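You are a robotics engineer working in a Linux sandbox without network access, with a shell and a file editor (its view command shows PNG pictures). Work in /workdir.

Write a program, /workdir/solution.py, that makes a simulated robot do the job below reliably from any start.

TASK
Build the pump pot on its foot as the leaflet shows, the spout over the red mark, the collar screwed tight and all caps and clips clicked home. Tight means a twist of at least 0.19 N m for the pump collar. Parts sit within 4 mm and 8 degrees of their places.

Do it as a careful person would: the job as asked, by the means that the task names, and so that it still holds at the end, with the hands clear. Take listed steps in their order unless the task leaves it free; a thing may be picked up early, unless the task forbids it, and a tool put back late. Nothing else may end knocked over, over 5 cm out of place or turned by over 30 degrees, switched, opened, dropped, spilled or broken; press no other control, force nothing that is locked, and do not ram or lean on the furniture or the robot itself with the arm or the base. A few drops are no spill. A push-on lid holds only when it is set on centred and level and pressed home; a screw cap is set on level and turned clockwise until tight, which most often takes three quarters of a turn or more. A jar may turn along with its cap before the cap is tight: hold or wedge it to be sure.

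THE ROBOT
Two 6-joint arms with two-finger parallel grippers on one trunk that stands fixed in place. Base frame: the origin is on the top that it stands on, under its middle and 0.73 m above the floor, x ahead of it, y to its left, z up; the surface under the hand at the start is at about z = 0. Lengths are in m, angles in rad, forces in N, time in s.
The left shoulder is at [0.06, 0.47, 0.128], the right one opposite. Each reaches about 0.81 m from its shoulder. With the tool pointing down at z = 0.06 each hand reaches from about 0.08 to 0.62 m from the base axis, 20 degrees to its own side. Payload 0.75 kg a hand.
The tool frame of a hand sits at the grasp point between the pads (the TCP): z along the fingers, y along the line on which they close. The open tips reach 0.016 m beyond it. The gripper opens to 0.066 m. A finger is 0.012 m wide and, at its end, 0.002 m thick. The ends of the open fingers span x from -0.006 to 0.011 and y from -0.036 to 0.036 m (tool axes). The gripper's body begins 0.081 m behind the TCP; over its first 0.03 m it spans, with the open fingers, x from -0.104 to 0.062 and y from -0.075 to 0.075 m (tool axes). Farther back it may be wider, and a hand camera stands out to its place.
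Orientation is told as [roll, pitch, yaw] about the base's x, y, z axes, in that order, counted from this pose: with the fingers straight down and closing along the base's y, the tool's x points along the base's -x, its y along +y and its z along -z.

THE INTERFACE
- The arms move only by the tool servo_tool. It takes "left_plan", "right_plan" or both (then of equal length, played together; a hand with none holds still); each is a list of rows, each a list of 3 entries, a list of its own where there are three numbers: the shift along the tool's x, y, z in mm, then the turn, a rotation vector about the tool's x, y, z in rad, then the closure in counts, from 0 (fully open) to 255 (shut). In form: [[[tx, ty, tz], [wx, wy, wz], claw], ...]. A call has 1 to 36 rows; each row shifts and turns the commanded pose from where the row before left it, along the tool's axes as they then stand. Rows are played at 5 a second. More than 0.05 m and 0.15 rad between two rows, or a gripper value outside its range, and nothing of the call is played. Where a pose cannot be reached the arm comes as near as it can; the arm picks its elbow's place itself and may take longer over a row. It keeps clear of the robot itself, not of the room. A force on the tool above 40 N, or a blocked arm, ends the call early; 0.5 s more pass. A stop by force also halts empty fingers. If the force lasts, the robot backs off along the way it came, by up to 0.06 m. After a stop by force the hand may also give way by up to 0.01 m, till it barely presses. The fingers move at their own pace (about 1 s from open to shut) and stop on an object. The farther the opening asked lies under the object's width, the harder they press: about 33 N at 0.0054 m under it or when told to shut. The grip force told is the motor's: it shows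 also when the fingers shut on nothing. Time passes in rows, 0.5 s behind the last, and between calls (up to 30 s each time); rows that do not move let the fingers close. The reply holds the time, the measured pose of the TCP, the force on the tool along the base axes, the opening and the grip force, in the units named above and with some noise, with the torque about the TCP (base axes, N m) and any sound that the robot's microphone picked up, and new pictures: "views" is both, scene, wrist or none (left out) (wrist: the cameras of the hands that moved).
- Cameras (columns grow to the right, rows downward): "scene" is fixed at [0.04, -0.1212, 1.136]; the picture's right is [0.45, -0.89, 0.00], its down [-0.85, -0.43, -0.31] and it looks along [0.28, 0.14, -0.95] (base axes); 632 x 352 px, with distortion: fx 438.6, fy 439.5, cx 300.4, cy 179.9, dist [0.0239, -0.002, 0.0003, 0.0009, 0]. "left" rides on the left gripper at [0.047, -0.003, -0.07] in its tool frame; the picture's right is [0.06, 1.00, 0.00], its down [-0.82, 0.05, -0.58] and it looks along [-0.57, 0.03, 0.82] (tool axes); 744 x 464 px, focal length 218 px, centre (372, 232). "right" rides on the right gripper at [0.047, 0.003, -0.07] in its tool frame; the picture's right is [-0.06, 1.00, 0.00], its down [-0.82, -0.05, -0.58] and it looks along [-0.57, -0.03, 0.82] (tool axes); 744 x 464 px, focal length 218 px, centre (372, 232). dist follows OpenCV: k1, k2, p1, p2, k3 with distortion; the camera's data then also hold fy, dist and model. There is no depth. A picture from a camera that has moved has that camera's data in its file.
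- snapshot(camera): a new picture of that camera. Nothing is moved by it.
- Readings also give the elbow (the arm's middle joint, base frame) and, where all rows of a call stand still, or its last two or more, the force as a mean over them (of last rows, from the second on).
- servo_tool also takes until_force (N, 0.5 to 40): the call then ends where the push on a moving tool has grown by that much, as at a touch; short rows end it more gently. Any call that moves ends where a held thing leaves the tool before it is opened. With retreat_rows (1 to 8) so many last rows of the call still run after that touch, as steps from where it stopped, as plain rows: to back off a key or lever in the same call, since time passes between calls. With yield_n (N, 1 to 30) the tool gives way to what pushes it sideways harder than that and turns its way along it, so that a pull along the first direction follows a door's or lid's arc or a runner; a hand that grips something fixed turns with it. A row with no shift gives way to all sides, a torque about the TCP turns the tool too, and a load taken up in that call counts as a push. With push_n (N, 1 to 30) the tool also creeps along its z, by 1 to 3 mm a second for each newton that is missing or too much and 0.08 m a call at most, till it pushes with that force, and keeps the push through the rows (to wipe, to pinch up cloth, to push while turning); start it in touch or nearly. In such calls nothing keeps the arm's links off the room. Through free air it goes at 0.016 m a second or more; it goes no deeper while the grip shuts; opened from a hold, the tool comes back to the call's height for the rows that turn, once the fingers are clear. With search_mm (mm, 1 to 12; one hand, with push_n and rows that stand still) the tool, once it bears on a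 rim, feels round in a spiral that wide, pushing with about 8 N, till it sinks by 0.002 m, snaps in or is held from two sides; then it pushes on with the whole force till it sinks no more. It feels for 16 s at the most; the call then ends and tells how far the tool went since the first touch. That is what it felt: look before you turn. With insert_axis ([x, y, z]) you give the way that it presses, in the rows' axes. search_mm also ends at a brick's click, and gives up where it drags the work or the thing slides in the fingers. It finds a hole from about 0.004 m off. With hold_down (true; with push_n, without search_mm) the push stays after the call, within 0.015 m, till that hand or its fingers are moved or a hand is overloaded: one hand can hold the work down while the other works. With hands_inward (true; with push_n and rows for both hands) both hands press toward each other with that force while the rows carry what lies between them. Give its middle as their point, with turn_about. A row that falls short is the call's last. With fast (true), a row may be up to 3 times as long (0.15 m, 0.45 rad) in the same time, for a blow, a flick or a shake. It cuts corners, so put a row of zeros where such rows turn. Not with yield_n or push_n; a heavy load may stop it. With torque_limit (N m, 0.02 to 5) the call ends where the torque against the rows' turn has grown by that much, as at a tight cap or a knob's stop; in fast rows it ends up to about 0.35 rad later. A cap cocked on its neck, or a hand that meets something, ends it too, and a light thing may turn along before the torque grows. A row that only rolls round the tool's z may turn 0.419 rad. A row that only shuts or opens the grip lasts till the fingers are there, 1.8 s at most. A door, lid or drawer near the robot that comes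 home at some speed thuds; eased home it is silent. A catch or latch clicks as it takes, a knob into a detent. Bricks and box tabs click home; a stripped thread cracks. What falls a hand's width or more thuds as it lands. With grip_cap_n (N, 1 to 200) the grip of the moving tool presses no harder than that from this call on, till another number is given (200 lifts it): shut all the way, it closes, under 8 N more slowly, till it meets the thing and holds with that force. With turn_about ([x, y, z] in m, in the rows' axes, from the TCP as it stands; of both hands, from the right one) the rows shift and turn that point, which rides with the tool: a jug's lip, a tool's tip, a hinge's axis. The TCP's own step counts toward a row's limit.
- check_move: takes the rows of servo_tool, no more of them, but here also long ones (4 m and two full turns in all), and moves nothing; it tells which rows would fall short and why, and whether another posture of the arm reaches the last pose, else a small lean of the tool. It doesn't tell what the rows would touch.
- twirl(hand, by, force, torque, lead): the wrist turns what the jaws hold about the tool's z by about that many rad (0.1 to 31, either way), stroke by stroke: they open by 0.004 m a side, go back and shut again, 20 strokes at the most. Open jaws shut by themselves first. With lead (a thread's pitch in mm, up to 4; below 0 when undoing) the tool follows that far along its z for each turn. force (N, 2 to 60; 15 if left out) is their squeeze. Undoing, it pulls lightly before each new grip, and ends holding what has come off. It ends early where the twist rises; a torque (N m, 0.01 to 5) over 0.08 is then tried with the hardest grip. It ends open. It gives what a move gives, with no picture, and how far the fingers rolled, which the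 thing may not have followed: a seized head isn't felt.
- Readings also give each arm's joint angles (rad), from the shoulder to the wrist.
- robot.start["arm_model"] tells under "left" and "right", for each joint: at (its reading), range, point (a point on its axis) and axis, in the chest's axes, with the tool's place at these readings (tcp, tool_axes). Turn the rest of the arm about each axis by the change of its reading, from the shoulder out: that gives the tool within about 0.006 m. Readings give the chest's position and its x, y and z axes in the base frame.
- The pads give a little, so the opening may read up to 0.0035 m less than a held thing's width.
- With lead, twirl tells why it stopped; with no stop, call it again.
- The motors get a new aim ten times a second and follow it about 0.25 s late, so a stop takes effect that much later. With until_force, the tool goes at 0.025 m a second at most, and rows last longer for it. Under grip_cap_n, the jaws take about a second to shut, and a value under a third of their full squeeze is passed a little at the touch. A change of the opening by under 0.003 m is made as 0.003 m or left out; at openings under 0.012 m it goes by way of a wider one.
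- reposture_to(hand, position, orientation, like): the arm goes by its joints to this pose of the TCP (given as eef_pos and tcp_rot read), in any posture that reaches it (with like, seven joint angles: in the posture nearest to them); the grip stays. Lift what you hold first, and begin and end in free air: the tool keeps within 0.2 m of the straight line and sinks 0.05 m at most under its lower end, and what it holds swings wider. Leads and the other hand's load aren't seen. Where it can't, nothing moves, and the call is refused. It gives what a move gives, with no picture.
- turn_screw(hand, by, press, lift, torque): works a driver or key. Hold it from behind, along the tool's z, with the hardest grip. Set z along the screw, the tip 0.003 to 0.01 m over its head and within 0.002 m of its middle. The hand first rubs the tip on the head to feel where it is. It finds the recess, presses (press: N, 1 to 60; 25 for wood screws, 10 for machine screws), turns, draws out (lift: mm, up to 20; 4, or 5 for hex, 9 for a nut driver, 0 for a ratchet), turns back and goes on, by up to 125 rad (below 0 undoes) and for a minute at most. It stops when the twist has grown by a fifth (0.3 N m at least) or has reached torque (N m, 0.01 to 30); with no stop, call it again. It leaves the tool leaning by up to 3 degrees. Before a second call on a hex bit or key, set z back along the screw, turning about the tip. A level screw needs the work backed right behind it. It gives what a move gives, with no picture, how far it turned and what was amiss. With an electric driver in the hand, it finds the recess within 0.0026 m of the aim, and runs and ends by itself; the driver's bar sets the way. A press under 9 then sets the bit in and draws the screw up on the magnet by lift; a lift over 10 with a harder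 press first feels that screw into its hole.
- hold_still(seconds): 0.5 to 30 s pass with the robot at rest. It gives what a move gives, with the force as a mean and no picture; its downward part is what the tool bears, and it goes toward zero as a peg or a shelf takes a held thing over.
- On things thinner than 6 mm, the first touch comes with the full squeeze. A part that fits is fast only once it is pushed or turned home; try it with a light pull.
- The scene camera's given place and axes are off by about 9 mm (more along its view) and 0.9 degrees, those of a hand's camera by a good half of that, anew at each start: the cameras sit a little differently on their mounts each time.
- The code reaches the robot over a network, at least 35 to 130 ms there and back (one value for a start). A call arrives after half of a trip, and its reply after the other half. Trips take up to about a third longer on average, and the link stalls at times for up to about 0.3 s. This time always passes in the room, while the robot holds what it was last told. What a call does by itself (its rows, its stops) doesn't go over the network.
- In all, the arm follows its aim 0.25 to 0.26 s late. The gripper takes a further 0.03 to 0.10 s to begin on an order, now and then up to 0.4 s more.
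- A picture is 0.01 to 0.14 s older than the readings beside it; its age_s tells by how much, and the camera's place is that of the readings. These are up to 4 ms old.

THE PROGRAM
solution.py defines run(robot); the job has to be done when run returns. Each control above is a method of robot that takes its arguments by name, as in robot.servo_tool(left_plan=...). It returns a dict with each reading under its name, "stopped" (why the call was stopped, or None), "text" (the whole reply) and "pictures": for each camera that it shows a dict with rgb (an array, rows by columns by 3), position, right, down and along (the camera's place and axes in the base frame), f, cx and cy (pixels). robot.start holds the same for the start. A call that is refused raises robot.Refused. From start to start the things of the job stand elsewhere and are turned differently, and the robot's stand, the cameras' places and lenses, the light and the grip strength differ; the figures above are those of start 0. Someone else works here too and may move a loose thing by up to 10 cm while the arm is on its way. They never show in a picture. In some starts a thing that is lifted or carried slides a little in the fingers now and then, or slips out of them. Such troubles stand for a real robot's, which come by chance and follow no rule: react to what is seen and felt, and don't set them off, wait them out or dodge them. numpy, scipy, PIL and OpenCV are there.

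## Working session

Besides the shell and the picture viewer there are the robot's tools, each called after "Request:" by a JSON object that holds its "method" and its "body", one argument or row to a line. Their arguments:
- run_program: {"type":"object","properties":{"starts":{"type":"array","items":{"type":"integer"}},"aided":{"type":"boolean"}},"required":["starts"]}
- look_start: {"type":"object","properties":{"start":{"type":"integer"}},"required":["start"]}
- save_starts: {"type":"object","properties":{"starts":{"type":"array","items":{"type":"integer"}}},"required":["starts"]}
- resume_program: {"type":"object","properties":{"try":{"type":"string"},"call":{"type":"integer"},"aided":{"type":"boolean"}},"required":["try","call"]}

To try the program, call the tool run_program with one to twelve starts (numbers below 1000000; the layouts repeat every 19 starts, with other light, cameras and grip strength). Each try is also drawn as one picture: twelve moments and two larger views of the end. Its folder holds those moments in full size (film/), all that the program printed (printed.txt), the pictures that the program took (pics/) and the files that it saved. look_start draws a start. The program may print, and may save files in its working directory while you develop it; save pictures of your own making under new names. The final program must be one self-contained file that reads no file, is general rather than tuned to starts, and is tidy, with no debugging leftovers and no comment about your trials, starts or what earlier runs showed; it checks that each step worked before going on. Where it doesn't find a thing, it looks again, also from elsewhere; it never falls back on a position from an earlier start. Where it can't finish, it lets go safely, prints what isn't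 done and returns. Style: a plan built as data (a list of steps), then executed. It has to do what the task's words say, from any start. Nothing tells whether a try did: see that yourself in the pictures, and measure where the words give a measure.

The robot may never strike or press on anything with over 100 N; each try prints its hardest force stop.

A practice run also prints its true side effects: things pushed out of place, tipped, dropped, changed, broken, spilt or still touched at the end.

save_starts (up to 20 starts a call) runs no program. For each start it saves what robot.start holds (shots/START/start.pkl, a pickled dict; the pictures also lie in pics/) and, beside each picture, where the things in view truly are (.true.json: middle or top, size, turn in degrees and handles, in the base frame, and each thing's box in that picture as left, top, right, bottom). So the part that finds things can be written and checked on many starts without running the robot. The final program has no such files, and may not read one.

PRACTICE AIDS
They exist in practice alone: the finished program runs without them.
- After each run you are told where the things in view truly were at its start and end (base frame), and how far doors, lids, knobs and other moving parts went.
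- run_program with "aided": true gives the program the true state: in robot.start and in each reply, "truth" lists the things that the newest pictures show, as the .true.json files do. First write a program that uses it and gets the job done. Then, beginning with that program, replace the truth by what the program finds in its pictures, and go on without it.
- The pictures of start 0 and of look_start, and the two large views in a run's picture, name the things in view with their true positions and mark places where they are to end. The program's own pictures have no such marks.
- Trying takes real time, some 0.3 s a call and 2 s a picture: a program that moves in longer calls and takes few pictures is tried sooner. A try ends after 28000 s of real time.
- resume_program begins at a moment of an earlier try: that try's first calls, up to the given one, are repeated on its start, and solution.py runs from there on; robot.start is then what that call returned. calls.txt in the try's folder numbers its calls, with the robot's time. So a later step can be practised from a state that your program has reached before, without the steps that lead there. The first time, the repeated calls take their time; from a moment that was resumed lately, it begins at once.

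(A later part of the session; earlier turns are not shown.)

```bash
cd /workdir && cat src/s1_geom.py src/s2_parts.py
```

```text
"""Builds the pump pot on its foot, in the order of the leaflet.

The arms first look over the table; the parts that they see also calibrate the arms and their cameras.
Then the steps of PLAN are carried out: each part is found, taken, measured in the hand, set in its place
and checked there. Poses are 4 x 4 matrices in the base frame; lengths are in m, those of shapes in mm.
"""
from contextlib import suppress
from copy import copy
from dataclasses import dataclass
from operator import attrgetter

import cv2
import numpy as np
from scipy.optimize import least_squares
from scipy.spatial import ConvexHull
from scipy.spatial.transform import Rotation

UP = np.array([0.0, 0.0, 1.0])
X, Y, Z = 0, 1, 2
RANDOM = np.random.default_rng(0)


class Trouble(Exception):
    """Something did not go as meant."""


class NoWay(Trouble):
    """An arm cannot get where it is wanted; it has not moved."""


class NoRoom(NoWay):
    """A hand has no room where it would have to let a part go."""


# ---------------------------------------------------------------- geometry

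def norm(v):
    return np.sqrt((v * v).sum(-1))


def unit(v):
    return v / np.maximum(norm(v), 1e-12)[..., None]


def pose(rotation=np.eye(3), position=(0, 0, 0)):
    T = np.eye(4)
    T[:3, :3], T[:3, 3] = rotation, position
    return T


def shift(x=0.0, y=0.0, z=0.0):
    return pose(position=(x, y, z))


def turn(axis, angle):
    """The turn about one of the axes X, Y, Z; an array of angles gives an array of poses."""
    i, j = (axis + 1) % 3, (axis + 2) % 3
    T = np.zeros(np.shape(angle) + (4, 4))
    T[..., axis, axis] = T[..., 3, 3] = 1
    T[..., i, i] = T[..., j, j] = np.cos(angle)
    T[..., j, i] = np.sin(angle)
    T[..., i, j] = -T[..., j, i]
    return T


def inv(T):
    return np.linalg.inv(T)


def apply(T, points):
    return points @ T[:3, :3].T + T[:3, 3]


def twist(x):
    """The pose of a rotation vector and a shift, given as six numbers."""
    return pose(Rotation.from_rotvec(x[:3]).as_matrix(), x[3:])


def untwist(T):
    return np.r_[Rotation.from_matrix(T[:3, :3]).as_rotvec(), T[:3, 3]]


def tilt_of(T):
    return np.arccos(np.clip(T[2, 2], -1, 1))


def yaw_of(T):
    return np.arctan2(T[1, 0] - T[0, 1], T[0, 0] + T[1, 1])


def wrap(angle):
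    return (angle + np.pi) % (2 * np.pi) - np.pi


# ---------------------------------------------------------------- shapes

def box(x0, x1, y0, y1, z0, z1):
    return [(x, y, z) for x in (x0, x1) for y in (y0, y1) for z in (z0, z1)]


def prism(outline, half_width):
    return [(x, y, z) for x in (-half_width, half_width) for y, z in outline]


class Shape:
    """A profile of (r, z) points, anticlockwise, turned about z, and convex blocks given by their corners."""

    def __init__(self, profile=(), blocks=()):
        self.profile = np.array(profile, float).reshape(-1, 2) / 1000
        self.sides = np.roll(self.profile, -1, 0) - self.profile
        self.normals = unit(self.sides[:, ::-1] * [1, -1])
        self.blocks = [np.array(corners, float) / 1000 for corners in blocks]
        self.planes, self.lines = [], []
        for corners in self.blocks:
            hull = ConvexHull(corners)
            self.planes.append(np.unique(hull.equations.round(6), axis=0))
            for face, neighbours in enumerate(hull.neighbors):
                for k, other in enumerate(neighbours):
                    n0, n1 = hull.equations[[face, other], :3]
                    if other > face and n0 @ n1 < 0.99:
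                        self.lines.append((*corners[np.delete(hull.simplices[face], k)], n0, n1))
        self.points = np.vstack(self.blocks + [self.wire(0.022)])
        ring = turn(Z, np.arange(16) * np.pi / 8)[:, :3, :3]
        self.pieces = [np.linspace(b[:, None], b, 6).reshape(-1, 3) for b in self.blocks]
        self.pieces += [(ring @ [[r0, r1], [0, 0], [z0, z1]]).swapaxes(1, 2).reshape(-1, 3) for (r0, z0), (r1, z1)
                                     in zip(self.profile, self.profile + self.sides) if z1 > z0]
        self.low, self.high = self.points.min(0), self.points.max(0)
        self.middle = (self.low + self.high) / 2
        self.radius = norm(self.points - self.middle).max()

    def wire(self, step):
        """Points spread over the turned surface and along the edges of the blocks."""
        points = [np.linspace(a, b, int(norm(b - a) / step) + 2) for a, b, _, _ in self.lines]
        for start, side in zip(self.profile, self.sides):
            for r, z in np.linspace(start, start + side, int(norm(side) / step) + 1, endpoint=False):
                angles = np.linspace(0, 2 * np.pi, 4 * int(1.6 * r / step + 1.6), endpoint=False)
                points.append(np.c_[r * np.cos(angles), r * np.sin(angles), z + 0 * angles])
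        return np.vstack(points)

    def distance(self, points):
        """How far the points lie outside the shape."""
        nearest = np.full(len(points), np.inf)
        if len(self.profile):
            r = np.hypot(points[:, :1], points[:, 1:2]) - self.profile[:, 0]
            z = points[:, 2:] - self.profile[:, 1]
            dr, dz = self.sides.T
            along = np.clip((r * dr + z * dz) / (dr * dr + dz * dz), 0, 1)
            crossed = ((z < 0) != (z < dz)) & ((r * dz < z * dr) == (dz > 0))
            nearest = np.hypot(r - along * dr, z - along * dz).min(1) * (1 - 2 * (crossed.sum(1) % 2))
        for planes in self.planes:
            beyond = points @ planes[:, :3].T + planes[:, 3]
            nearest = np.minimum(nearest, beyond.max(1))
        return nearest

    def hides(self, eye, points):
        """Which of the points the shape hides from the eye."""
        rays = points - eye
        hidden = np.zeros(len(points), bool)
        if len(self.profile):
            a, b = self.normals.T
            c = (self.normals * self.profile).sum(1) - b * eye[2]
            e = b * rays[:, 2:]
            square = a * a * (rays[:, :2] ** 2).sum(1)[:, None] - e * e
            square = np.where(abs(square) < 1e-16, 1e-16, square)
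            linear = a * a * (rays[:, :2] @ eye[:2])[:, None] + c * e
            root = linear ** 2 - square * (a * a * (eye[:2] @ eye[:2]) - c * c)
            for sign in (-1, 1):
                t = (sign * np.sqrt(np.maximum(root, 0)) - linear) / square
                r = np.hypot(eye[0] + t * rays[:, :1], eye[1] + t * rays[:, 1:2]) - self.profile[:, 0]
                z = eye[2] + t * rays[:, 2:] - self.profile[:, 1]
                along = (r * self.sides[:, 0] + z * self.sides[:, 1]) / (self.sides ** 2).sum(1)
                on_side = (root > -1e-16) & (along >= 0) & (along <= 1) & (abs(r * a + z * b) < 1e-5)
                hidden |= (on_side & (t > 0) & (t < 1)).any(1)
        for planes in self.planes:
            slope = rays @ planes[:, :3].T
            t = -(planes[:, :3] @ eye + planes[:, 3]) / np.where(abs(slope) < 1e-12, 1e-12, slope)
            hidden |= np.where(slope < 0, t, 0).max(1, initial=0) < np.where(slope >= 0, t, 1).min(1, initial=1)
        return hidden

    def edges(self, eye, step):
        """Points on the edges that the eye sees, their tangents and normals, and which lie on the outline."""
        found = []

        def add(points, *vectors):
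            found.append([points] + [np.broadcast_to(v, points.shape) for v in vectors])

        def shares(length):
            count = int(length / step + 0.6)
            return (np.arange(count)[:, None] + 0.5) / max(count, 1)

        away, bearing = np.hypot(eye[0], eye[1]), np.arctan2(eye[1], eye[0])
        for i, (r, z) in enumerate(self.profile):
            n0, n1, side = self.normals[i - 1], self.normals[i], self.sides[i]
            if r > 0:
                angles = bearing + np.linspace(0, 2 * np.pi, int(2 * np.pi * r / step) + 6, endpoint=False)
                out = np.c_[np.cos(angles), np.sin(angles), 0 * angles]
                add(out * r + UP * z, out[:, [1, 0, 2]] * [-1, 1, 0], out * n0[0] + UP * n0[1],
                    out * n1[0] + UP * n1[1])
            grazing = n1[0] * r - n1[1] * (eye[2] - z)
            if abs(grazing) < abs(n1[0]) * away and r + side[0] / 2 > 0:
                line = self.profile[i] + shares(norm(side)) * side
                for sign in (-1, 1):
                    angle = bearing + sign * np.arccos(grazing / n1[0] / away)
                    out = np.array([np.cos(angle), np.sin(angle), 0])
                    normal, lean = out * n1[0] + UP * n1[1], unit(eye - out * r - UP * z) * 0.3
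                    add(line[:, :1] * out + line[:, 1:] * UP, unit(out * side[0] + UP * side[1]),
                        normal + lean, normal - lean)
        for a, b, n0, n1 in self.lines:
            add(a + shares(norm(b - a)) * (b - a), unit(b - a), n0, n1)
        points, tangents, n0, n1 = (np.concatenate(column) for column in zip(*found))
        facing0, facing1 = ((n * (eye - points)).sum(1) > 0 for n in (n0, n1))
        normals, outline = unit(n0 + n1), facing0 != facing1
        keep = outline | (facing0 & ((n0 * n1).sum(1) < 0.85))
        keep[keep] = ~self.hides(eye, points[keep] + normals[keep] * 2e-4)
        return points[keep], tangents[keep], normals[keep], outline[keep]


# ---------------------------------------------------------------- the parts

PAD = np.array([0.003, 0.0, 0.012])     # the point of the tool, just behind the fingertips, that a pinch is made at
FULL_OPEN = 0.0659


@dataclass
class Part:
    """A thing on the table. It stands on z = 0 of its own frame as it will stand in the pot."""
    shape: Shape
    colour: str
    pinches: tuple = ()     # (pose in the part with y along the closing line, width, pitches about that line)
    spins: int = 24         # in how many directions about its z it can be pinched
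    keyed: bool = False     # whether its turn about z matters in the pot
    squeeze: float = 200    # the most force that it is held with; little for what is soft
    rests: tuple = (np.eye(4),)     # the poses in which it can lie on the table
    fallen: tuple = ()      # those in which it may lie besides, after a fall
    cues: tuple = ()        # what it is looked for by, besides its colour
    alike: tuple = ()       # other poses that it can be taken in: end for end, or leant over by the closing fingers
    rise: float = 0.012     # how far it is lifted straight up
    weak_pinches: tuple = ()        # those that only do to move it to a better place
    tippy: bool = False     # whether it is stood on the table only as a last resort
    key: str = ""           # the colour of its blocks, if only they show how it is turned
    grooved: bool = False   # whether only its grooves tell which end is its top

    def __post_init__(self):
        spun = turn(Z, np.arange(self.spins) * 2 * np.pi / self.spins)
        kinds = [(at, width, pitch) for at, width, pitches in [*self.pinches, *self.weak_pinches]
                 for pitch in np.radians(pitches)]
        self.grasps = np.array([spun @ at @ turn(Y, np.pi + pitch) @ shift(*-PAD) for at, _, pitch in kinds])
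        self.widths = np.array([width for _, width, _ in kinds])
        self.slants = np.array([pitch for _, _, pitch in kinds])
        self.weak = np.where(np.arange(len(kinds)) < sum(len(pinch[2]) for pinch in self.pinches), 0, np.inf)[:, None]


def across(z, diameter, most=45):
    return [(shift(z=z / 1000), diameter / 1000, range(-most, most + 1, 15))]


def by_wall(z, radius, most=45):
    return [(shift(0, side * radius / 1000, z / 1000), 0.003, range(-most, most + 1, 15)) for side in (-1, 1)]


def spout_sides(y, z):
    """Pinches across the spout; the steeper ones lie higher, so that no corner of a fingertip comes lower."""
    return [(shift(0, y / 1000, (z + 0.035 * abs(pitch)) / 1000) @ turn(Z, side * np.pi / 2), 0.0134, [pitch])
            for side in (-1, 1) for pitch in (-45, -30, -18, -12, -6, 0, 6, 12, 18, 30, 45)]


def hoop(inner, outer, height):
    return [(inner, 0), (outer - 0.7, 0), (outer, 0.9), (outer, height - 1), (outer - 0.8, height), (inner, height)]


def lying(height, lean, along):
    """The pose of a part whose z leans by so many degrees, with the point so far along it at that height."""
    return shift(z=height / 1000) @ turn(Y, np.radians(lean)) @ shift(z=-along / 1000)


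def end_for_end(height):
    return (shift(z=height / 1000) @ turn(X, np.pi),)


def mirrored(*blocks):
    return [[(side * x, y, z) for x, y, z in block] for block in blocks for side in (-1, 1)]


FOOT = Shape([(0, 0), (60, 0), (60, 6.5), (59.2, 7.6), (12, 7.6), (12, 13), (10.5, 14.5), (4.9, 14.5), (4.9, 29.7),
              (3.5, 31.5), (0, 31.5)], [[(x, y, z) for x, y in ((-11, -58), (11, -58), (0, -72)) for z in (0, 8)]])
PAN = Shape([(5.5, 0), (57.3, 0), (58, 1), (58, 27), (57.3, 28), (56, 28), (54.7, 26.5), (54.7, 4), (5.5, 4)])
LINER = Shape([(0, 0), (20.9, 0), (32.6, 8.4), (40.9, 17.6), (43.8, 29.4), (43.8, 86), (40.9, 98.6), (33.8, 108.6),
               (21, 113.4), (21, 133.7), (17.1, 133.7), (17.1, 108.6), (0, 108.6)])
SHOULDER = Shape([(55, 0), (58, 0), (58, 19.3), (56.4, 22.5), (28.2, 22.5), (28.2, 82.2), (25.9, 82.2), (25.9, 22.5),
                  (21.2, 22.5), (21.2, 19.5), (55, 19.5)],
                 mirrored(box(7.8, 10.7, -52.4, -31.1, 22.5, 31.2), box(35.7, 39, -10.5, 10.5, 22.5, 34.8),
                          box(49.1, 52.4, -10.5, 10.5, 22.5, 34.8), box(39, 49.1, 7.8, 10.5, 22.5, 34.8),
                          box(39, 49.1, -10.5, -7.8, 22.5, 34.8)))
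RISER = Shape([(0, 0), (4, 0), (4, 104.7), (12.7, 104.7), (16, 108.1), (16, 119.1), (23.3, 119.1), (23.3, 132.2),
               (22.4, 133), (0, 133)])
SPOUT = Shape(blocks=[prism([(26.7, 0), (26.7, 18.5), (-12, 18.5), (-26.7, 7.1), (-26.7, 0)], 6.7)])
BELLOWS = Shape([(11.9, 0), (23, 0), (24.5, 1.5), (24.5, 25.5), (23.6, 27.7), (13.4, 27.7), (11.9, 26)])
SPRING = Shape([(8.3, 0.7), (9.1, 0.7), (10.3, 1.9), (10.3, 25.1), (9.1, 26.3), (8.3, 26.3)])
PLATE = Shape([(0, 0), (24.7, 0), (24.7, 3.7), (15, 3.7), (15, 26.1), (13.5, 27.7), (0, 27.7)])
COLLAR = Shape([(29, 0), (31.9, 0), (31.9, 8.7), (27.9, 11.2), (27.9, 21.3), (15.6, 21.3), (15.6, 19), (26, 19),
                (29, 9)])
PRESS_CAP = Shape([(0, 0), (20.9, 0), (20.9, 11.4), (18.4, 13.7), (0, 13.7)])
HANDLE = Shape(blocks=mirrored(box(39.4, 48.9, -6.1, 6.1, 0, 115.6))
               + [prism([(-6.1, 115.6), (6.1, 115.6), (6.1, 126), (4.1, 128), (-4.1, 128), (-6.1, 126)], 48.9)])
HOLDER = Shape(blocks=[box(-57.9, 57.9, -19.8, 19.8, 0, 7)]
               + mirrored(box(30.3, 57.9, 8.3, 17.7, 7, 33), box(30.3, 57.9, -17.7, -8.3, 7, 33)))
STAND = Shape([(0, 0), (35.6, 0), (35.6, 7.5), (34.6, 8.5), (11, 8.5), (11, 68.3), (10, 69.3), (6.6, 69.3),
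               (4.6, 67.3), (4.6, 8.5), (0, 8.5)])

SHELF = Shape(blocks=[box(0, 12, -224, 224, 124, 136), box(24, 90, -218, -206, 0, 124), box(24, 90, 206, 218, 0, 124)])

JACKET_PINCHES = [(shift(-way * aside, side * 0.0527, z), 0.003, [way * pitch]) for way in (-1, 1) for side in (-1, 1)
                  for aside, z, pitch in ((0.004, 0.122, 38), (0.007, 0.126, 47), (0.008, 0.1285, 55))]
JACKET_PINCHES += [(end_for_end(130)[0] @ at, *rest) for at, *rest in JACKET_PINCHES + by_wall(116, 52.7, 30)]
RISER_PINCHES = [(shift(z=z), 0.008, (-135, -120, -105, -90, -75, -60, -45, 45, 60, 75, 90, 105, 120, 135)) for z in (0.09, 0.055)]
SPOUT_PINCHES = [(turn(Z, half) @ shift(0.0038 * np.sin(np.radians(pitch)), 0, 0.0048 + 0.0038 * np.cos(np.radians(pitch))),
                   0.0534, [pitch]) for half in (0, np.pi) for slant in (30, 38, 45, 52, 60, 120, 128, 135, 142, 150)
                 for pitch in (-slant, slant)]
SPOUT_PINCHES += [(shift(0, 0.004, 0.0092) @ turn(Y, side * np.pi / 2) @ turn(Z, half * np.pi / 2) @ shift(z=0.002), 0.0185,
                   (-60, -52, -45, -38, -30, -15, 0, 15, 30, 38, 45, 52, 60)) for side in (-1, 1) for half in (-1, 1)]
SPOUT_PINCHES += spout_sides(-4, 11.5)

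PARTS = {
    "foot": Part(FOOT, "black", keyed=True, key="red"),
    "ball ring": Part(Shape(hoop(12.6, 28, 8)), "yellow", across(6.5, 56, 30)),
    "bottom pan": Part(PAN, "cream", by_wall(14, 56.1, 30)),
    "pivot cap": Part(Shape(hoop(0, 9, 16)), "gold", across(9, 18, 90), fallen=(lying(9, 90, 8),)),
    "liner seat": Part(Shape([(9.7, 0), (29, 0), (29, 22.8), (9.7, 17.8)]), "orange", across(14, 58), squeeze=9),
    "glass liner": Part(LINER, "metal", across(121, 42, 90), fallen=(lying(43.8, 90, 60),)),
    "steel jacket": Part(Shape([(51.3, 0), (54, 0), (54, 130), (51.3, 130)]), "metal", by_wall(116, 52.7, 30),
                         rests=(np.eye(4), lying(54, 90, 65)), grooved=True, cues=("bright",),
                         weak_pinches=JACKET_PINCHES),
    "trim band": Part(Shape(hoop(55, 58.3, 16)), "red", by_wall(13.5, 56.6, 15)),
    "neck seal": Part(Shape(hoop(22.4, 27.8, 8)), "blue", by_wall(7.5, 25.1, 15)),
    "shoulder": Part(SHOULDER, "cream", across(66, 56.4), keyed=True, key="cream"),
    "riser tube": Part(RISER, "black", across(127, 46.6, 90), weak_pinches=RISER_PINCHES, rests=(lying(13.6, 80.8, 67),), cues=("metal",)),
    "spout": Part(SPOUT, "black", spout_sides(7, 17), weak_pinches=SPOUT_PINCHES, spins=1, keyed=True,
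                  rests=(np.eye(4), lying(6.7, 90, 9), lying(6.7, -90, 9))),
    "bellows": Part(BELLOWS, "white", across(23, 49, 90), squeeze=12, fallen=(lying(24.5, 90, 14),)),
    "spring": Part(SPRING, "metal", across(21, 21.4, 90), fallen=(lying(10.7, 90, 13.5),), alike=end_for_end(27)),
    "push plate": Part(PLATE, "tan", across(20, 30)),
    "collar": Part(COLLAR, "black", across(16.5, 60, 30)),
    "press cap": Part(PRESS_CAP, "red", across(7.5, 41.8)),
    "handle": Part(HANDLE, "black", [(shift(z=0.123), 0.0122, range(-60, -14, 5))], spins=2, rise=0.034, tippy=True,
                   alike=tuple(shift(z=0.013) @ turn(X, lean) @ shift(z=-0.013) for lean in (-0.11, 0.11))),
    "handle holder": Part(HOLDER, "wood", spins=2),
    "shelf": Part(SHELF, "wood"),
    "riser stand": Part(STAND, "metal"),
    "tower": Part(SHOULDER, "cream", [(shift(z=0.055), 0.0564, (-90, -80, -70, 70, 80, 90))]),
}
```

```bash
cd /workdir && cat src/s4_arm.py src/dbg.py m1.py
```

```text
# ---------------------------------------------------------------- the arms

UPPER_ARM, UPPER_BEND, FOREARM, HAND = np.hypot(0.3, 0.06), np.arctan2(0.06, 0.3), 0.3, 0.2
JOINT_LOW = np.array([-2.9, -1.7, 0.42, -2.93, 0.22, -2.93])        # the wrist is never straightened
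JOINT_HIGH = np.array([2.9, 1.15, 3.0, 2.93, 2.08, 2.93])
STIFFNESS = np.array([170.0, 230.0, 300.0, 60.0, 80.0, 20.0])                       # N m / rad
FRICTION = np.array([1.5, 16, 5.5, 1.5, 5, 2]) / 1000       # how far a moving joint lags behind its aim
SAG = np.array([0, -5, 0, 2, 0, 0]) / 1000
NEAR_ENOUGH = np.array([1.5, 4, 3, 3, 3, 4]) / 1000
SHUT, EMPTY = 255, 0.0013        # the closure of a grip, and the width under which it holds nothing
ROLL_PITCH_YAW_ZERO = np.diag([-1.0, 1.0, -1.0])


def hand_balls(width):
    """Balls (x, y, z, radius) that fill the hand, with the room that each piece of it is to be given."""
    balls = [(x, y, z, 0.008) for x in (-0.012, 0.011) for y in np.linspace(-0.071, 0.071, 10) for z in (-0.079, -0.091)]
    balls += [(0.047, 0, -0.079, 0.019), (-0.085, 0, -0.114, 0.035), (-0.05, 0, -0.118, 0.027), (-0.028, 0, -0.086, 0.02),
              (-0.016, 0, -0.116, 0.034), (-0.01, 0, -0.157, 0.046), (0, 0, -0.2, 0.047)]
    for back in (0.002, 0.007, 0.014, 0.024, 0.038, 0.054, 0.07, 0.083):
        inner, outer = 0.07 * back, min(0.44 * back + 0.0005, 0.028)
        radius = (outer - inner) / 2
        low, high = max(-0.0021 - 0.36 * back, -0.029), min(0.0083 + 0.24 * back, 0.026)
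        balls += [(x, side * (width / 2 + inner + radius), 0.016 - back, radius + 0.03 * back)
                  for side in (-1, 1) for x in np.linspace(low + radius, high - radius, 3)]
    return np.array(balls)


class Arm:
    """One arm. Its joint angles q are those that it reads; poses are true ones, by way of the calibration."""

    def __init__(self, robot, side):
        self.robot, self.side = robot, side
        self.sign = -1 if side == "left" else 1
        self.shoulder = np.array([0.06, -0.47 * self.sign, 0.128])
        self.home = np.array([0.0, -0.35, 1.75, 0.0, 1.55, 0.0])
        self.errors = np.zeros(17)      # joint offsets, tilt and shift of the base, turn and shift of the camera
        self.sag, self.way = SAG.copy(), np.zeros(6)
        self.read(robot.start)
        self.aim, self.claw = self.q.copy(), 0
        self.mount = inv(self.links(self.q)[2]) @ camera_pose(robot.start["pictures"][side])
        self.table = None               # the colour of the table to its camera
        self.clicks = 0                 # how many were heard while it moved, less the pops of clips that came apart
        self.barred = []                # postures that the robot would not take it to

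    # ---- kinematics

    def links(self, q):
        """The poses of upper arm, forearm and tool of an arm without errors."""
        q = np.moveaxis(q, -1, 0)
        upper = shift(*self.shoulder) @ turn(Z, self.sign * q[0]) @ turn(Y, q[1])
        fore = upper @ shift(0.06, 0, 0.3) @ turn(Y, q[2])
        wrist = turn(Z, self.sign * q[3]) @ turn(Y, q[4]) @ turn(Z, self.sign * q[5])
        return upper, fore, fore @ shift(z=FOREARM) @ wrist @ shift(z=HAND)

    def solve(self, T):
        """The joint angles of an arm without errors; NaN where T is out of reach."""
        wrist = T[..., :3, 3] - T[..., :3, 2] * HAND - self.shoulder
        heading = np.arctan2(wrist[..., 1], wrist[..., 0])
        cosine = ((wrist ** 2).sum(-1) - UPPER_ARM ** 2 - FOREARM ** 2) / (2 * UPPER_ARM * FOREARM)
        bend = np.arccos(np.clip(cosine, -1, 1))
        lean = (np.arctan2(norm(wrist[..., :2]), wrist[..., 2])
                - np.arctan2(FOREARM * np.sin(bend), UPPER_ARM + FOREARM * np.cos(bend)))
        M = turn(Y, -lean - bend) @ turn(Z, -heading) @ T
        roll = self.sign * np.arctan2(M[..., 1, 2], M[..., 0, 2])
        spin = self.sign * np.arctan2(M[..., 2, 1], -M[..., 2, 0])
        q = np.stack([self.sign * heading, lean - UPPER_BEND, bend + UPPER_BEND, roll,
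                      np.arccos(np.clip(M[..., 2, 2], -1, 1)), spin], -1)
        return np.where((abs(cosine) < 1)[..., None], q, np.nan)

    def base(self, errors):
        return shift(*self.shoulder) @ twist(np.r_[errors[6:8], 0, errors[8:11]]) @ shift(*-self.shoulder)

    def tool(self, q=None, errors=None):
        q, errors = self.q if q is None else q, self.errors if errors is None else errors
        return self.base(errors) @ self.links(q + errors[:6])[2]

    def lens(self, errors=None):
        """The camera in the tool's frame."""
        return self.mount @ twist((self.errors if errors is None else errors)[11:])

    def joints(self, T):
        """The joint angles that bring the tool to T; NaN where there are none."""
        q = self.solve(inv(self.base(self.errors)) @ T) - self.errors[:6]
        return np.where(((q > JOINT_LOW) & (q < JOINT_HIGH)).all(-1)[..., None], q, np.nan)

    def balls(self, q, in_hand):
        """The middles and radii of balls that fill the arm and those given in the tool's frame."""
        upper, fore, tool = (self.base(self.errors) @ link for link in self.links(q + self.errors[:6]))
        on_upper = np.array([(0, 0, 0.12, 0.05), (0, 0, 0.19, 0.045), (0, 0, 0.25, 0.045), (0, 0, 0.3, 0.05)])
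        on_fore = np.c_[np.zeros((6, 2)), np.linspace(0, 0.25, 6), (0.06, 0.05, 0.04, 0.04, 0.045, 0.045)]
        sets = ((upper, on_upper), (fore, on_fore), (tool, in_hand))
        middles = [balls[:, :3] @ np.swapaxes(T[..., :3, :3], -1, -2) + T[..., None, :3, 3] for T, balls in sets]
        return np.concatenate(middles, -2), np.concatenate([balls[:, 3] for _, balls in sets])

    def give(self, point, wrench):
        """How far the aim has to lie beyond the joints for the tool to exert a torque and force at a point."""
        T = self.tool()
        motions = [untwist(shift(*-point) @ self.tool(self.q + step) @ inv(T) @ shift(*point)) / 1e-4
                   for step in np.eye(6) * 1e-4]
        return np.array(motions) @ wrench / STIFFNESS

    # ---- motion

    def read(self, reply):
        rotation = Rotation.from_euler("xyz", reply[self.side + "_tcp_rot"]).as_matrix() @ ROLL_PITCH_YAW_ZERO
        coarse = np.array(reply[self.side + "_joint angles"])[[0, 1, 3, 4, 5, 6]]
        fine = self.solve(pose(rotation, reply[self.side + "_eef_pos"]))
        self.q = fine if abs(fine - coarse).max() < 0.03 else coarse
        self.width = reply[self.side + "_width"]
        self.force = np.array(reply[self.side + "_force"])
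        self.torque = np.array(reply[self.side + "_ft_torque"])

    def play(self, aims, again=4, **options):
        """Sends the motors through a list of joint aims, one row each unless they lie too far apart."""
        qs = [self.aim]
        for aim in aims:
            step = abs(aim - qs[-1])
            count = int(max(step.sum() / 0.14, step @ [0.8, 0.8, 0.5, 0.2, 0.2, 0] / 0.048)) + 1
            move = untwist(inv(self.links(qs[-1])[2]) @ self.links(aim)[2])
            if norm(move[:3]) < 0.145 and norm(move[3:]) < 0.048 and step.max() < 0.16:
                count = 1
            qs.extend(np.linspace(qs[-1], aim, count + 1)[1:])
        poses = self.links(np.array(qs))[2]
        moves = [untwist(inv(a) @ b) for a, b in zip(poses, poses[1:])]
        rows = [[(move[3:] * 1000).tolist(), move[:3].tolist(), self.claw] for move in moves]
        for first in range(0, len(rows), 36):
            plan = {self.side + "_plan": rows[first:first + 36]}
            if len(rows) > 4 and "hand would fall short" in self.robot.check_move(**plan)["text"]:
                self.barred.append(qs[-1])
                raise NoWay(f"the {self.side} arm cannot go that way")
            reply = self.robot.servo_tool(**plan, **options)
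            self.read(reply)
            self.aim = qs[min(first + 36, len(rows))]
            self.clicks += sum(line.count("snap") + line.count("click") - line.count("pop")
                               for line in reply["text"].splitlines() if line.startswith("heard"))
            if reply["stopped"]:
                self.aim = self.q.copy()
                if "left the tool" not in reply["text"] or not again:
                    raise Trouble(f"the {self.side} arm was stopped: {reply['stopped']}")
                self.play([self.aim], again // 2)       # a soft part may only seem to have left: the width tells
                return self.play(qs[min(norm(qs - self.q).argmin() + 1, len(rows)):], again - 1, **options)
            if "out of reach" in reply["text"] or abs(self.q - self.aim).max() > 0.15:
                self.aim = self.q + self.sag + self.way * FRICTION
                raise Trouble(f"the {self.side} arm did not get where it was sent")
            if self.claw == SHUT and self.width < EMPTY:
                self.claw -= 1
                raise Trouble(f"the {self.side} hand is empty")
        return reply

    def travel(self, waypoints, pace=1.0):
        """Goes through joint angles, gently at both ends, leading each joint by the lag of its friction."""
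        path = np.vstack([np.linspace(a, b, 21)[:-1] for a, b in zip([self.q] + waypoints, waypoints)] + waypoints[-1:])
        tools = self.links(path)[2]
        effort = np.maximum(norm(np.diff(tools[:, :3, 3], axis=0)) / 0.04, norm(np.diff(path, axis=0)) / 0.13) / pace
        done = np.r_[0, np.cumsum(effort + 1e-9)]
        count = int(done[-1] + min(done[-1] * 2, 3)) + 1
        speed = np.minimum(np.minimum(np.arange(count) + 1, np.arange(count, 0, -1) * 0.7), 3)
        marks = np.cumsum(speed) / speed.sum() * done[-1]
        qs = np.array([np.interp(marks, done, column) for column in path.T]).T
        aims = []
        for before, q in zip(np.vstack([self.q, qs]), qs):
            self.way = np.where(abs(q - before) > NEAR_ENOUGH / count, np.sign(q - before), self.way)
            aims.append(q + self.sag + self.way * FRICTION)
        self.play(aims)

    def learn(self, wanted, gain):
        self.sag = np.clip(self.sag + gain * np.clip(wanted - self.q, -0.008, 0.008), SAG - 0.035, SAG + 0.035)

    def reach(self, T):
        q = self.joints(T)
        if np.isnan(q).any():
            raise NoWay(f"the {self.side} arm cannot reach that far")
        return q

    def glide(self, T, pace=0.5):
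        """Moves the tool to T along a straight line."""
        start = self.tool()
        move = untwist(inv(start) @ T)
        count = int(max(norm(move[3:]) / 0.015, norm(move[:3]) / 0.1)) + 1
        qs = [self.reach(start @ twist(move * (k + 1) / count)) for k in range(count)]
        if abs(np.diff([self.q] + qs, axis=0)).max() > 0.8:
            raise NoWay(f"the {self.side} wrist would have to swing round")
        self.travel(qs, pace)
        self.learn(qs[-1], 0.3)

    def nudge(self, T, gain=0.5, beyond=0.0):
        """One small step toward T; in free air it learns how the joints sag."""
        wanted = self.reach(T)
        moving = abs(wanted - self.q) > NEAR_ENOUGH
        self.way = np.where(moving, np.sign(wanted - self.q), self.way)
        self.play([wanted + self.sag + self.way * FRICTION + beyond])
        self.learn(wanted, gain * (moving | (FRICTION < 0.003)))

    def settle(self, T, point=PAD, within=0.0005, tries=8):
        """Nudges till a point of the tool lies where it does at T."""
        for attempt in range(tries):
            now = self.tool()
            miss = apply(T, point) - apply(now, point)
            if max(norm(miss * [1, 1, 0.4]), 0.06 * norm(untwist(inv(now) @ T)[:3])) < within * (1 + attempt / 8):
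                break
            self.nudge(T)

    def relax(self):
        """Stays where it is, and pushes no more."""
        self.play([self.q + self.sag + self.way * FRICTION])

    def jaws(self, width, squeeze=200):
        self.claw = int(np.clip(round(SHUT * (1 - width / FULL_OPEN)), 0, SHUT))
        self.play([self.aim], grip_cap_n=squeeze)


# ======== development harness
import pickle, os, time, sys, traceback
np.set_printoptions(precision=1,suppress=True,linewidth=200)
NAMES={'turntable foot':'foot','wide glass liner':'glass liner','pump bellows':'bellows','pump spring':'spring','pot shoulder':'shoulder','pouring spout':'spout','pump collar':'collar','carrying handle':'handle','handle rest':'handle holder','tube stand':'riser stand'}
class Spy:
    def __init__(s,r,n=0): LOGF[0]=open('log.txt','w');s.r=r;s.start=r.start;s.Refused=r.Refused;s.n=n;s.clock=r.start.get('clock',0);s.truth={};s.seen=set();s.note(r.start)
    def note(s,d):
        if d.get('truth'): s.seen=set()
        for t in d.get('truth') or []:
            o=s.truth.get(NAMES.get(t['name'],t['name']))
            if o and SPY[0] and norm(np.array(o['centre'])-t['centre'])>.012 and (max(o['centre'][2],t['centre'][2])<.03 or t['name'] in('wide glass liner','pot shoulder','carrying handle','tube stand','steel jacket') and t['centre'][2]<.075) and abs(o['centre'][2]-t['centre'][2])<.003: log('MOVED',t['name'],o['centre'],t['centre'])
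            s.truth[NAMES.get(t['name'],t['name'])]=t;s.seen.add(NAMES.get(t['name'],t['name']))
    def __getattr__(s,k):
        def f(**kw):
            assert s.clock<LIMIT[0],'dev time limit';assert not os.path.exists('/workdir/STOP'),'dev stop';d=getattr(s.r,k)(**kw);s.n+=1;s.clock=d.get('clock',s.clock);s.note(d)
            for l in d['text'].split('\n'):
                if not l.startswith(('left_','right_','chest','clock','left joints','right joints','taken','stops so','every row')) and l.strip(): log('  >>',l[:200])
            return d
        return f
LIMIT=[2300];SPY=[None];LOGF=[None]
def log(*a): _print('[%d %.0f]'%(SPY[0].n,SPY[0].clock) if SPY[0] else '',*a,flush=True,file=LOGF[0] or sys.stdout)
_print=print
def print(*a,**k):
    _print(*a,**k)
    if SPY[0]: log('!!',*a)
def dmm(T): x=untwist(T);return '%s° %smm'%(np.degrees(x[:3]),x[3:]*1e3)
def nameof(shape): return next((n for n,p in PARTS.items() if p.shape is shape),'?')
def overlay(v,shape,Ts,others=(),n=300,half=None):
    P=apply(Ts[-1],shape.middle);a=P-v.T[:3,3];D=norm(a);a=a/D;r=unit(np.cross(v.T[:3,1],a));d=np.cross(a,r);half=half or min(shape.radius*1.25+.008,D*1.3)
    uu,vv=np.meshgrid(*[np.linspace(-half,half,n)]*2);m=v.project(P+uu[...,None]*r+vv[...,None]*d).astype('f')
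    im=np.ascontiguousarray((255*(cv2.remap(v.rgb,m[...,0],m[...,1],cv2.INTER_CUBIC)[...,::-1]/255.)**.65).astype('uint8'))
    for T,c in zip(Ts[::-1],((0,255,0),(255,0,255))):
        Xp=v.outline(shape,T,others,max(3,half/D*v.f/14))[0]-v.T[:3,3]
        for w in (np.c_[Xp@r,Xp@d]/(Xp@a)[:,None]*D/half+1)/2*(n-1): cv2.circle(im,tuple((np.clip(w,-99,999)*16).astype(int).tolist()),13,c,-1,cv2.LINE_AA,4)
    return im
def vsave(v):
    if not hasattr(v,'tag'):
        v.tag='%04d'%SPY[0].n+'_%d'%FITS[0];cv2.imwrite('fits/v%s.png'%v.tag,v.rgb)
    return dict(tag=v.tag,f=v.f,centre=v.centre,side=v.arm.side,q=v.q,width=v.width,balls=v.balls,errors=v.arm.errors,mount=v.arm.mount,table=v.arm.table)
_match=match;FITS=[0];QUIET=[0]
def match(shape,colour,T,views,spread,frame=None,others=()):
    r=_match(shape,colour,T,views,spread,frame,others)
    if QUIET[0] or not SPY[0]: return r
    n=nameof(shape);t=SPY[0].truth.get(n) if n in SPY[0].seen else None;FITS[0]+=1;tag='%04d_%03d_%s'%(SPY[0].n,FITS[0],n.replace(' ',''))
    F=pose(position=apply(T,shape.middle)) if frame is None else frame;who=[f.name for f in traceback.extract_stack() if f.name in('approach','take','sight','check_home','put_down','align','bring_fingers')][-1:]
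    log('fit',*who,n,'hand' if frame is not None else '','m%.2f c%.2f n%d'%(r.match,r.colour,r.count),'moved',dmm(inv(F)@r.T@inv(T)@F),'mid',apply(r.T,shape.middle)*1e3,'tilt %.1f'%np.degrees(tilt_of(r.T)),*(['true',np.array(t['centre'])*1e3,t['tilt'],t['yaw']] if t else []))
    os.makedirs('fits',exist_ok=True)
    for k,v in enumerate(views[-1:]):
        im=overlay(v,shape,[r.T],others);cv2.putText(im,tag+' %.2f'%r.quality,(2,12),0,.42,(0,0,255));cv2.imwrite('fits/%s.jpg'%tag,im)
    pickle.dump((n,T,[vsave(v) for v in views],spread,frame,[(nameof(s),a) for s,a in others],r.T,t),open('fits/%s.pkl'%tag,'wb'))
    return r
def hush(cls,name):
    f=getattr(cls,name)
    def g(*a,**k):
        QUIET[0]+=1
        try: return f(*a,**k)
        finally: QUIET[0]-=1
    setattr(cls,name,g)
hush(Eyes,'survey');hush(Eyes,'review');hush(Eyes,'find_again')
def trace(cls,name,show=lambda *a,**k:''):
    f=getattr(cls,name)
    def g(*a,**k):
        r=f(*a,**k)
        if SPY[0]: log(name,show(r,*a,**k))
        return r
    setattr(cls,name,g)
trace(Scene,'next_move',lambda r,s,n,*a,**k:'%s %s w%.0f cost %.1f pitch %.0f stop %s'%(n,r[0].arm.side,r[0].width*1e3,r[0].cost,np.degrees(np.pi-tilt_of(r[0].grasp)),None if r[1] is None else r[1][:2,3]*1e3))
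trace(Eyes,'find',lambda r,s,n,*a,**k:'%s m%.2f c%.2f %s tilt %.0f %s'%(n,r.match,r.colour,apply(r.T,PARTS[n].shape.middle)*1e3,np.degrees(tilt_of(r.T)),SPY[0].truth.get(n,{}).get('centre','')))
trace(Eyes,'review',lambda r,s,*a:s.scene.doubts or '')
trace(Arm,'jaws',lambda r,s,*a,**k:'%s %.1f'%(s.side,s.width*1e3))
trace(Arm,'settle',lambda r,s,T,point=PAD,*a,**k:str((apply(s.tool(),point)-apply(T,point))*1e3)+' %.1f°'%np.degrees(norm(untwist(inv(T)@s.tool())[:3])))
_play=Arm.play;WATCH=[None]
def play(s,aims,*a,**k):
    r=_play(s,aims,*a,**k)
    if WATCH[0]: G,g=WATCH[0];log('   at',(apply(s.tool(),g)-apply(G,g))*1e3,'%.1f°'%np.degrees(norm(untwist(inv(G)@s.tool())[:3])),'F',s.force,'w%.1f'%(s.width*1e3))
    return r
Arm.play=play
_lower=Job.lower
def lower(s,arm,T,point,force,*a,**k):
    WATCH[0]=(T,point)
    try: r=_lower(s,arm,T,point,force,*a,**k)
    finally: WATCH[0]=None
    log('lower',force,(apply(arm.tool(),point)-apply(T,point))*1e3,'F',arm.force);return r
Job.lower=lower
_check=Job.check_home
def check_home(s,step,arm):
    try: _check(s,step,arm)
    except Trouble as e:
        t=SPY[0].truth.get(step.part);G=s.place_of(step);m=apply(G,PARTS[step.part].shape.middle)
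        if t and abs(t['centre'][2]-m[2])<.004 and norm(np.array(t['centre'])-m)<.015:
            print('FALSE ALARM',e);s.scene.add_to_pot(step.part,G);s.scene.doubts.discard(step.part)
        else: raise
Job.check_home=check_home
def save(job,tag):
    sc=job.scene;S=dict(n=SPY[0].n,at=sc.at,pot=sc.pot,doubts=sc.doubts,held={a.side:v for a,v in sc.held.items()},arms=[{k:v for k,v in a.__dict__.items() if k!='robot'} for a in sc.arms])
    pickle.dump(S,open('ck_%s.pkl'%tag,'wb'));log('== checkpoint',tag,*(['TRUE',*[np.array(SPY[0].truth[n]['centre'])*1e3 for n in sc.pot[-1:] if n in SPY[0].truth]]))
def restore(robot,path):
    S=pickle.load(open(path,'rb'));SPY[0]=Spy(robot,S['n']);job=Job.__new__(Job);arms=[]
    for d in S['arms']: a=Arm.__new__(Arm);a.__dict__.update(d);a.robot=SPY[0];arms.append(a)
    sc=job.scene=Scene(arms);job.eyes=Eyes(sc);job.failures=0;sc.at,sc.pot,sc.doubts=S['at'],S['pot'],S['doubts'];sc.room=[(ROOM,sc.at['shelf']),(LEAFLET,sc.at['shelf'])]
    sc.held={a:S['held'][a.side] for a in arms if a.side in S['held']};return job
def devrun(robot,ck=None,first=0,last=99):
    if ck: job=restore(robot,ck)
    else: SPY[0]=Spy(robot);job=Job(SPY[0])
    try:
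        for k,step in list(enumerate(PLAN))[first:last+1]:
            log('=====',k,step.action,step.part)
            if not job.carry_out(step): print('GAVE UP',k,step.action,step.part);break
            save(job,k)
        else: print('BUILT','owed',job.clicks_owed(PLAN[-1]))
        job.finish()
    except Exception: log(traceback.format_exc());raise


def run(robot):
    devrun(robot)
```

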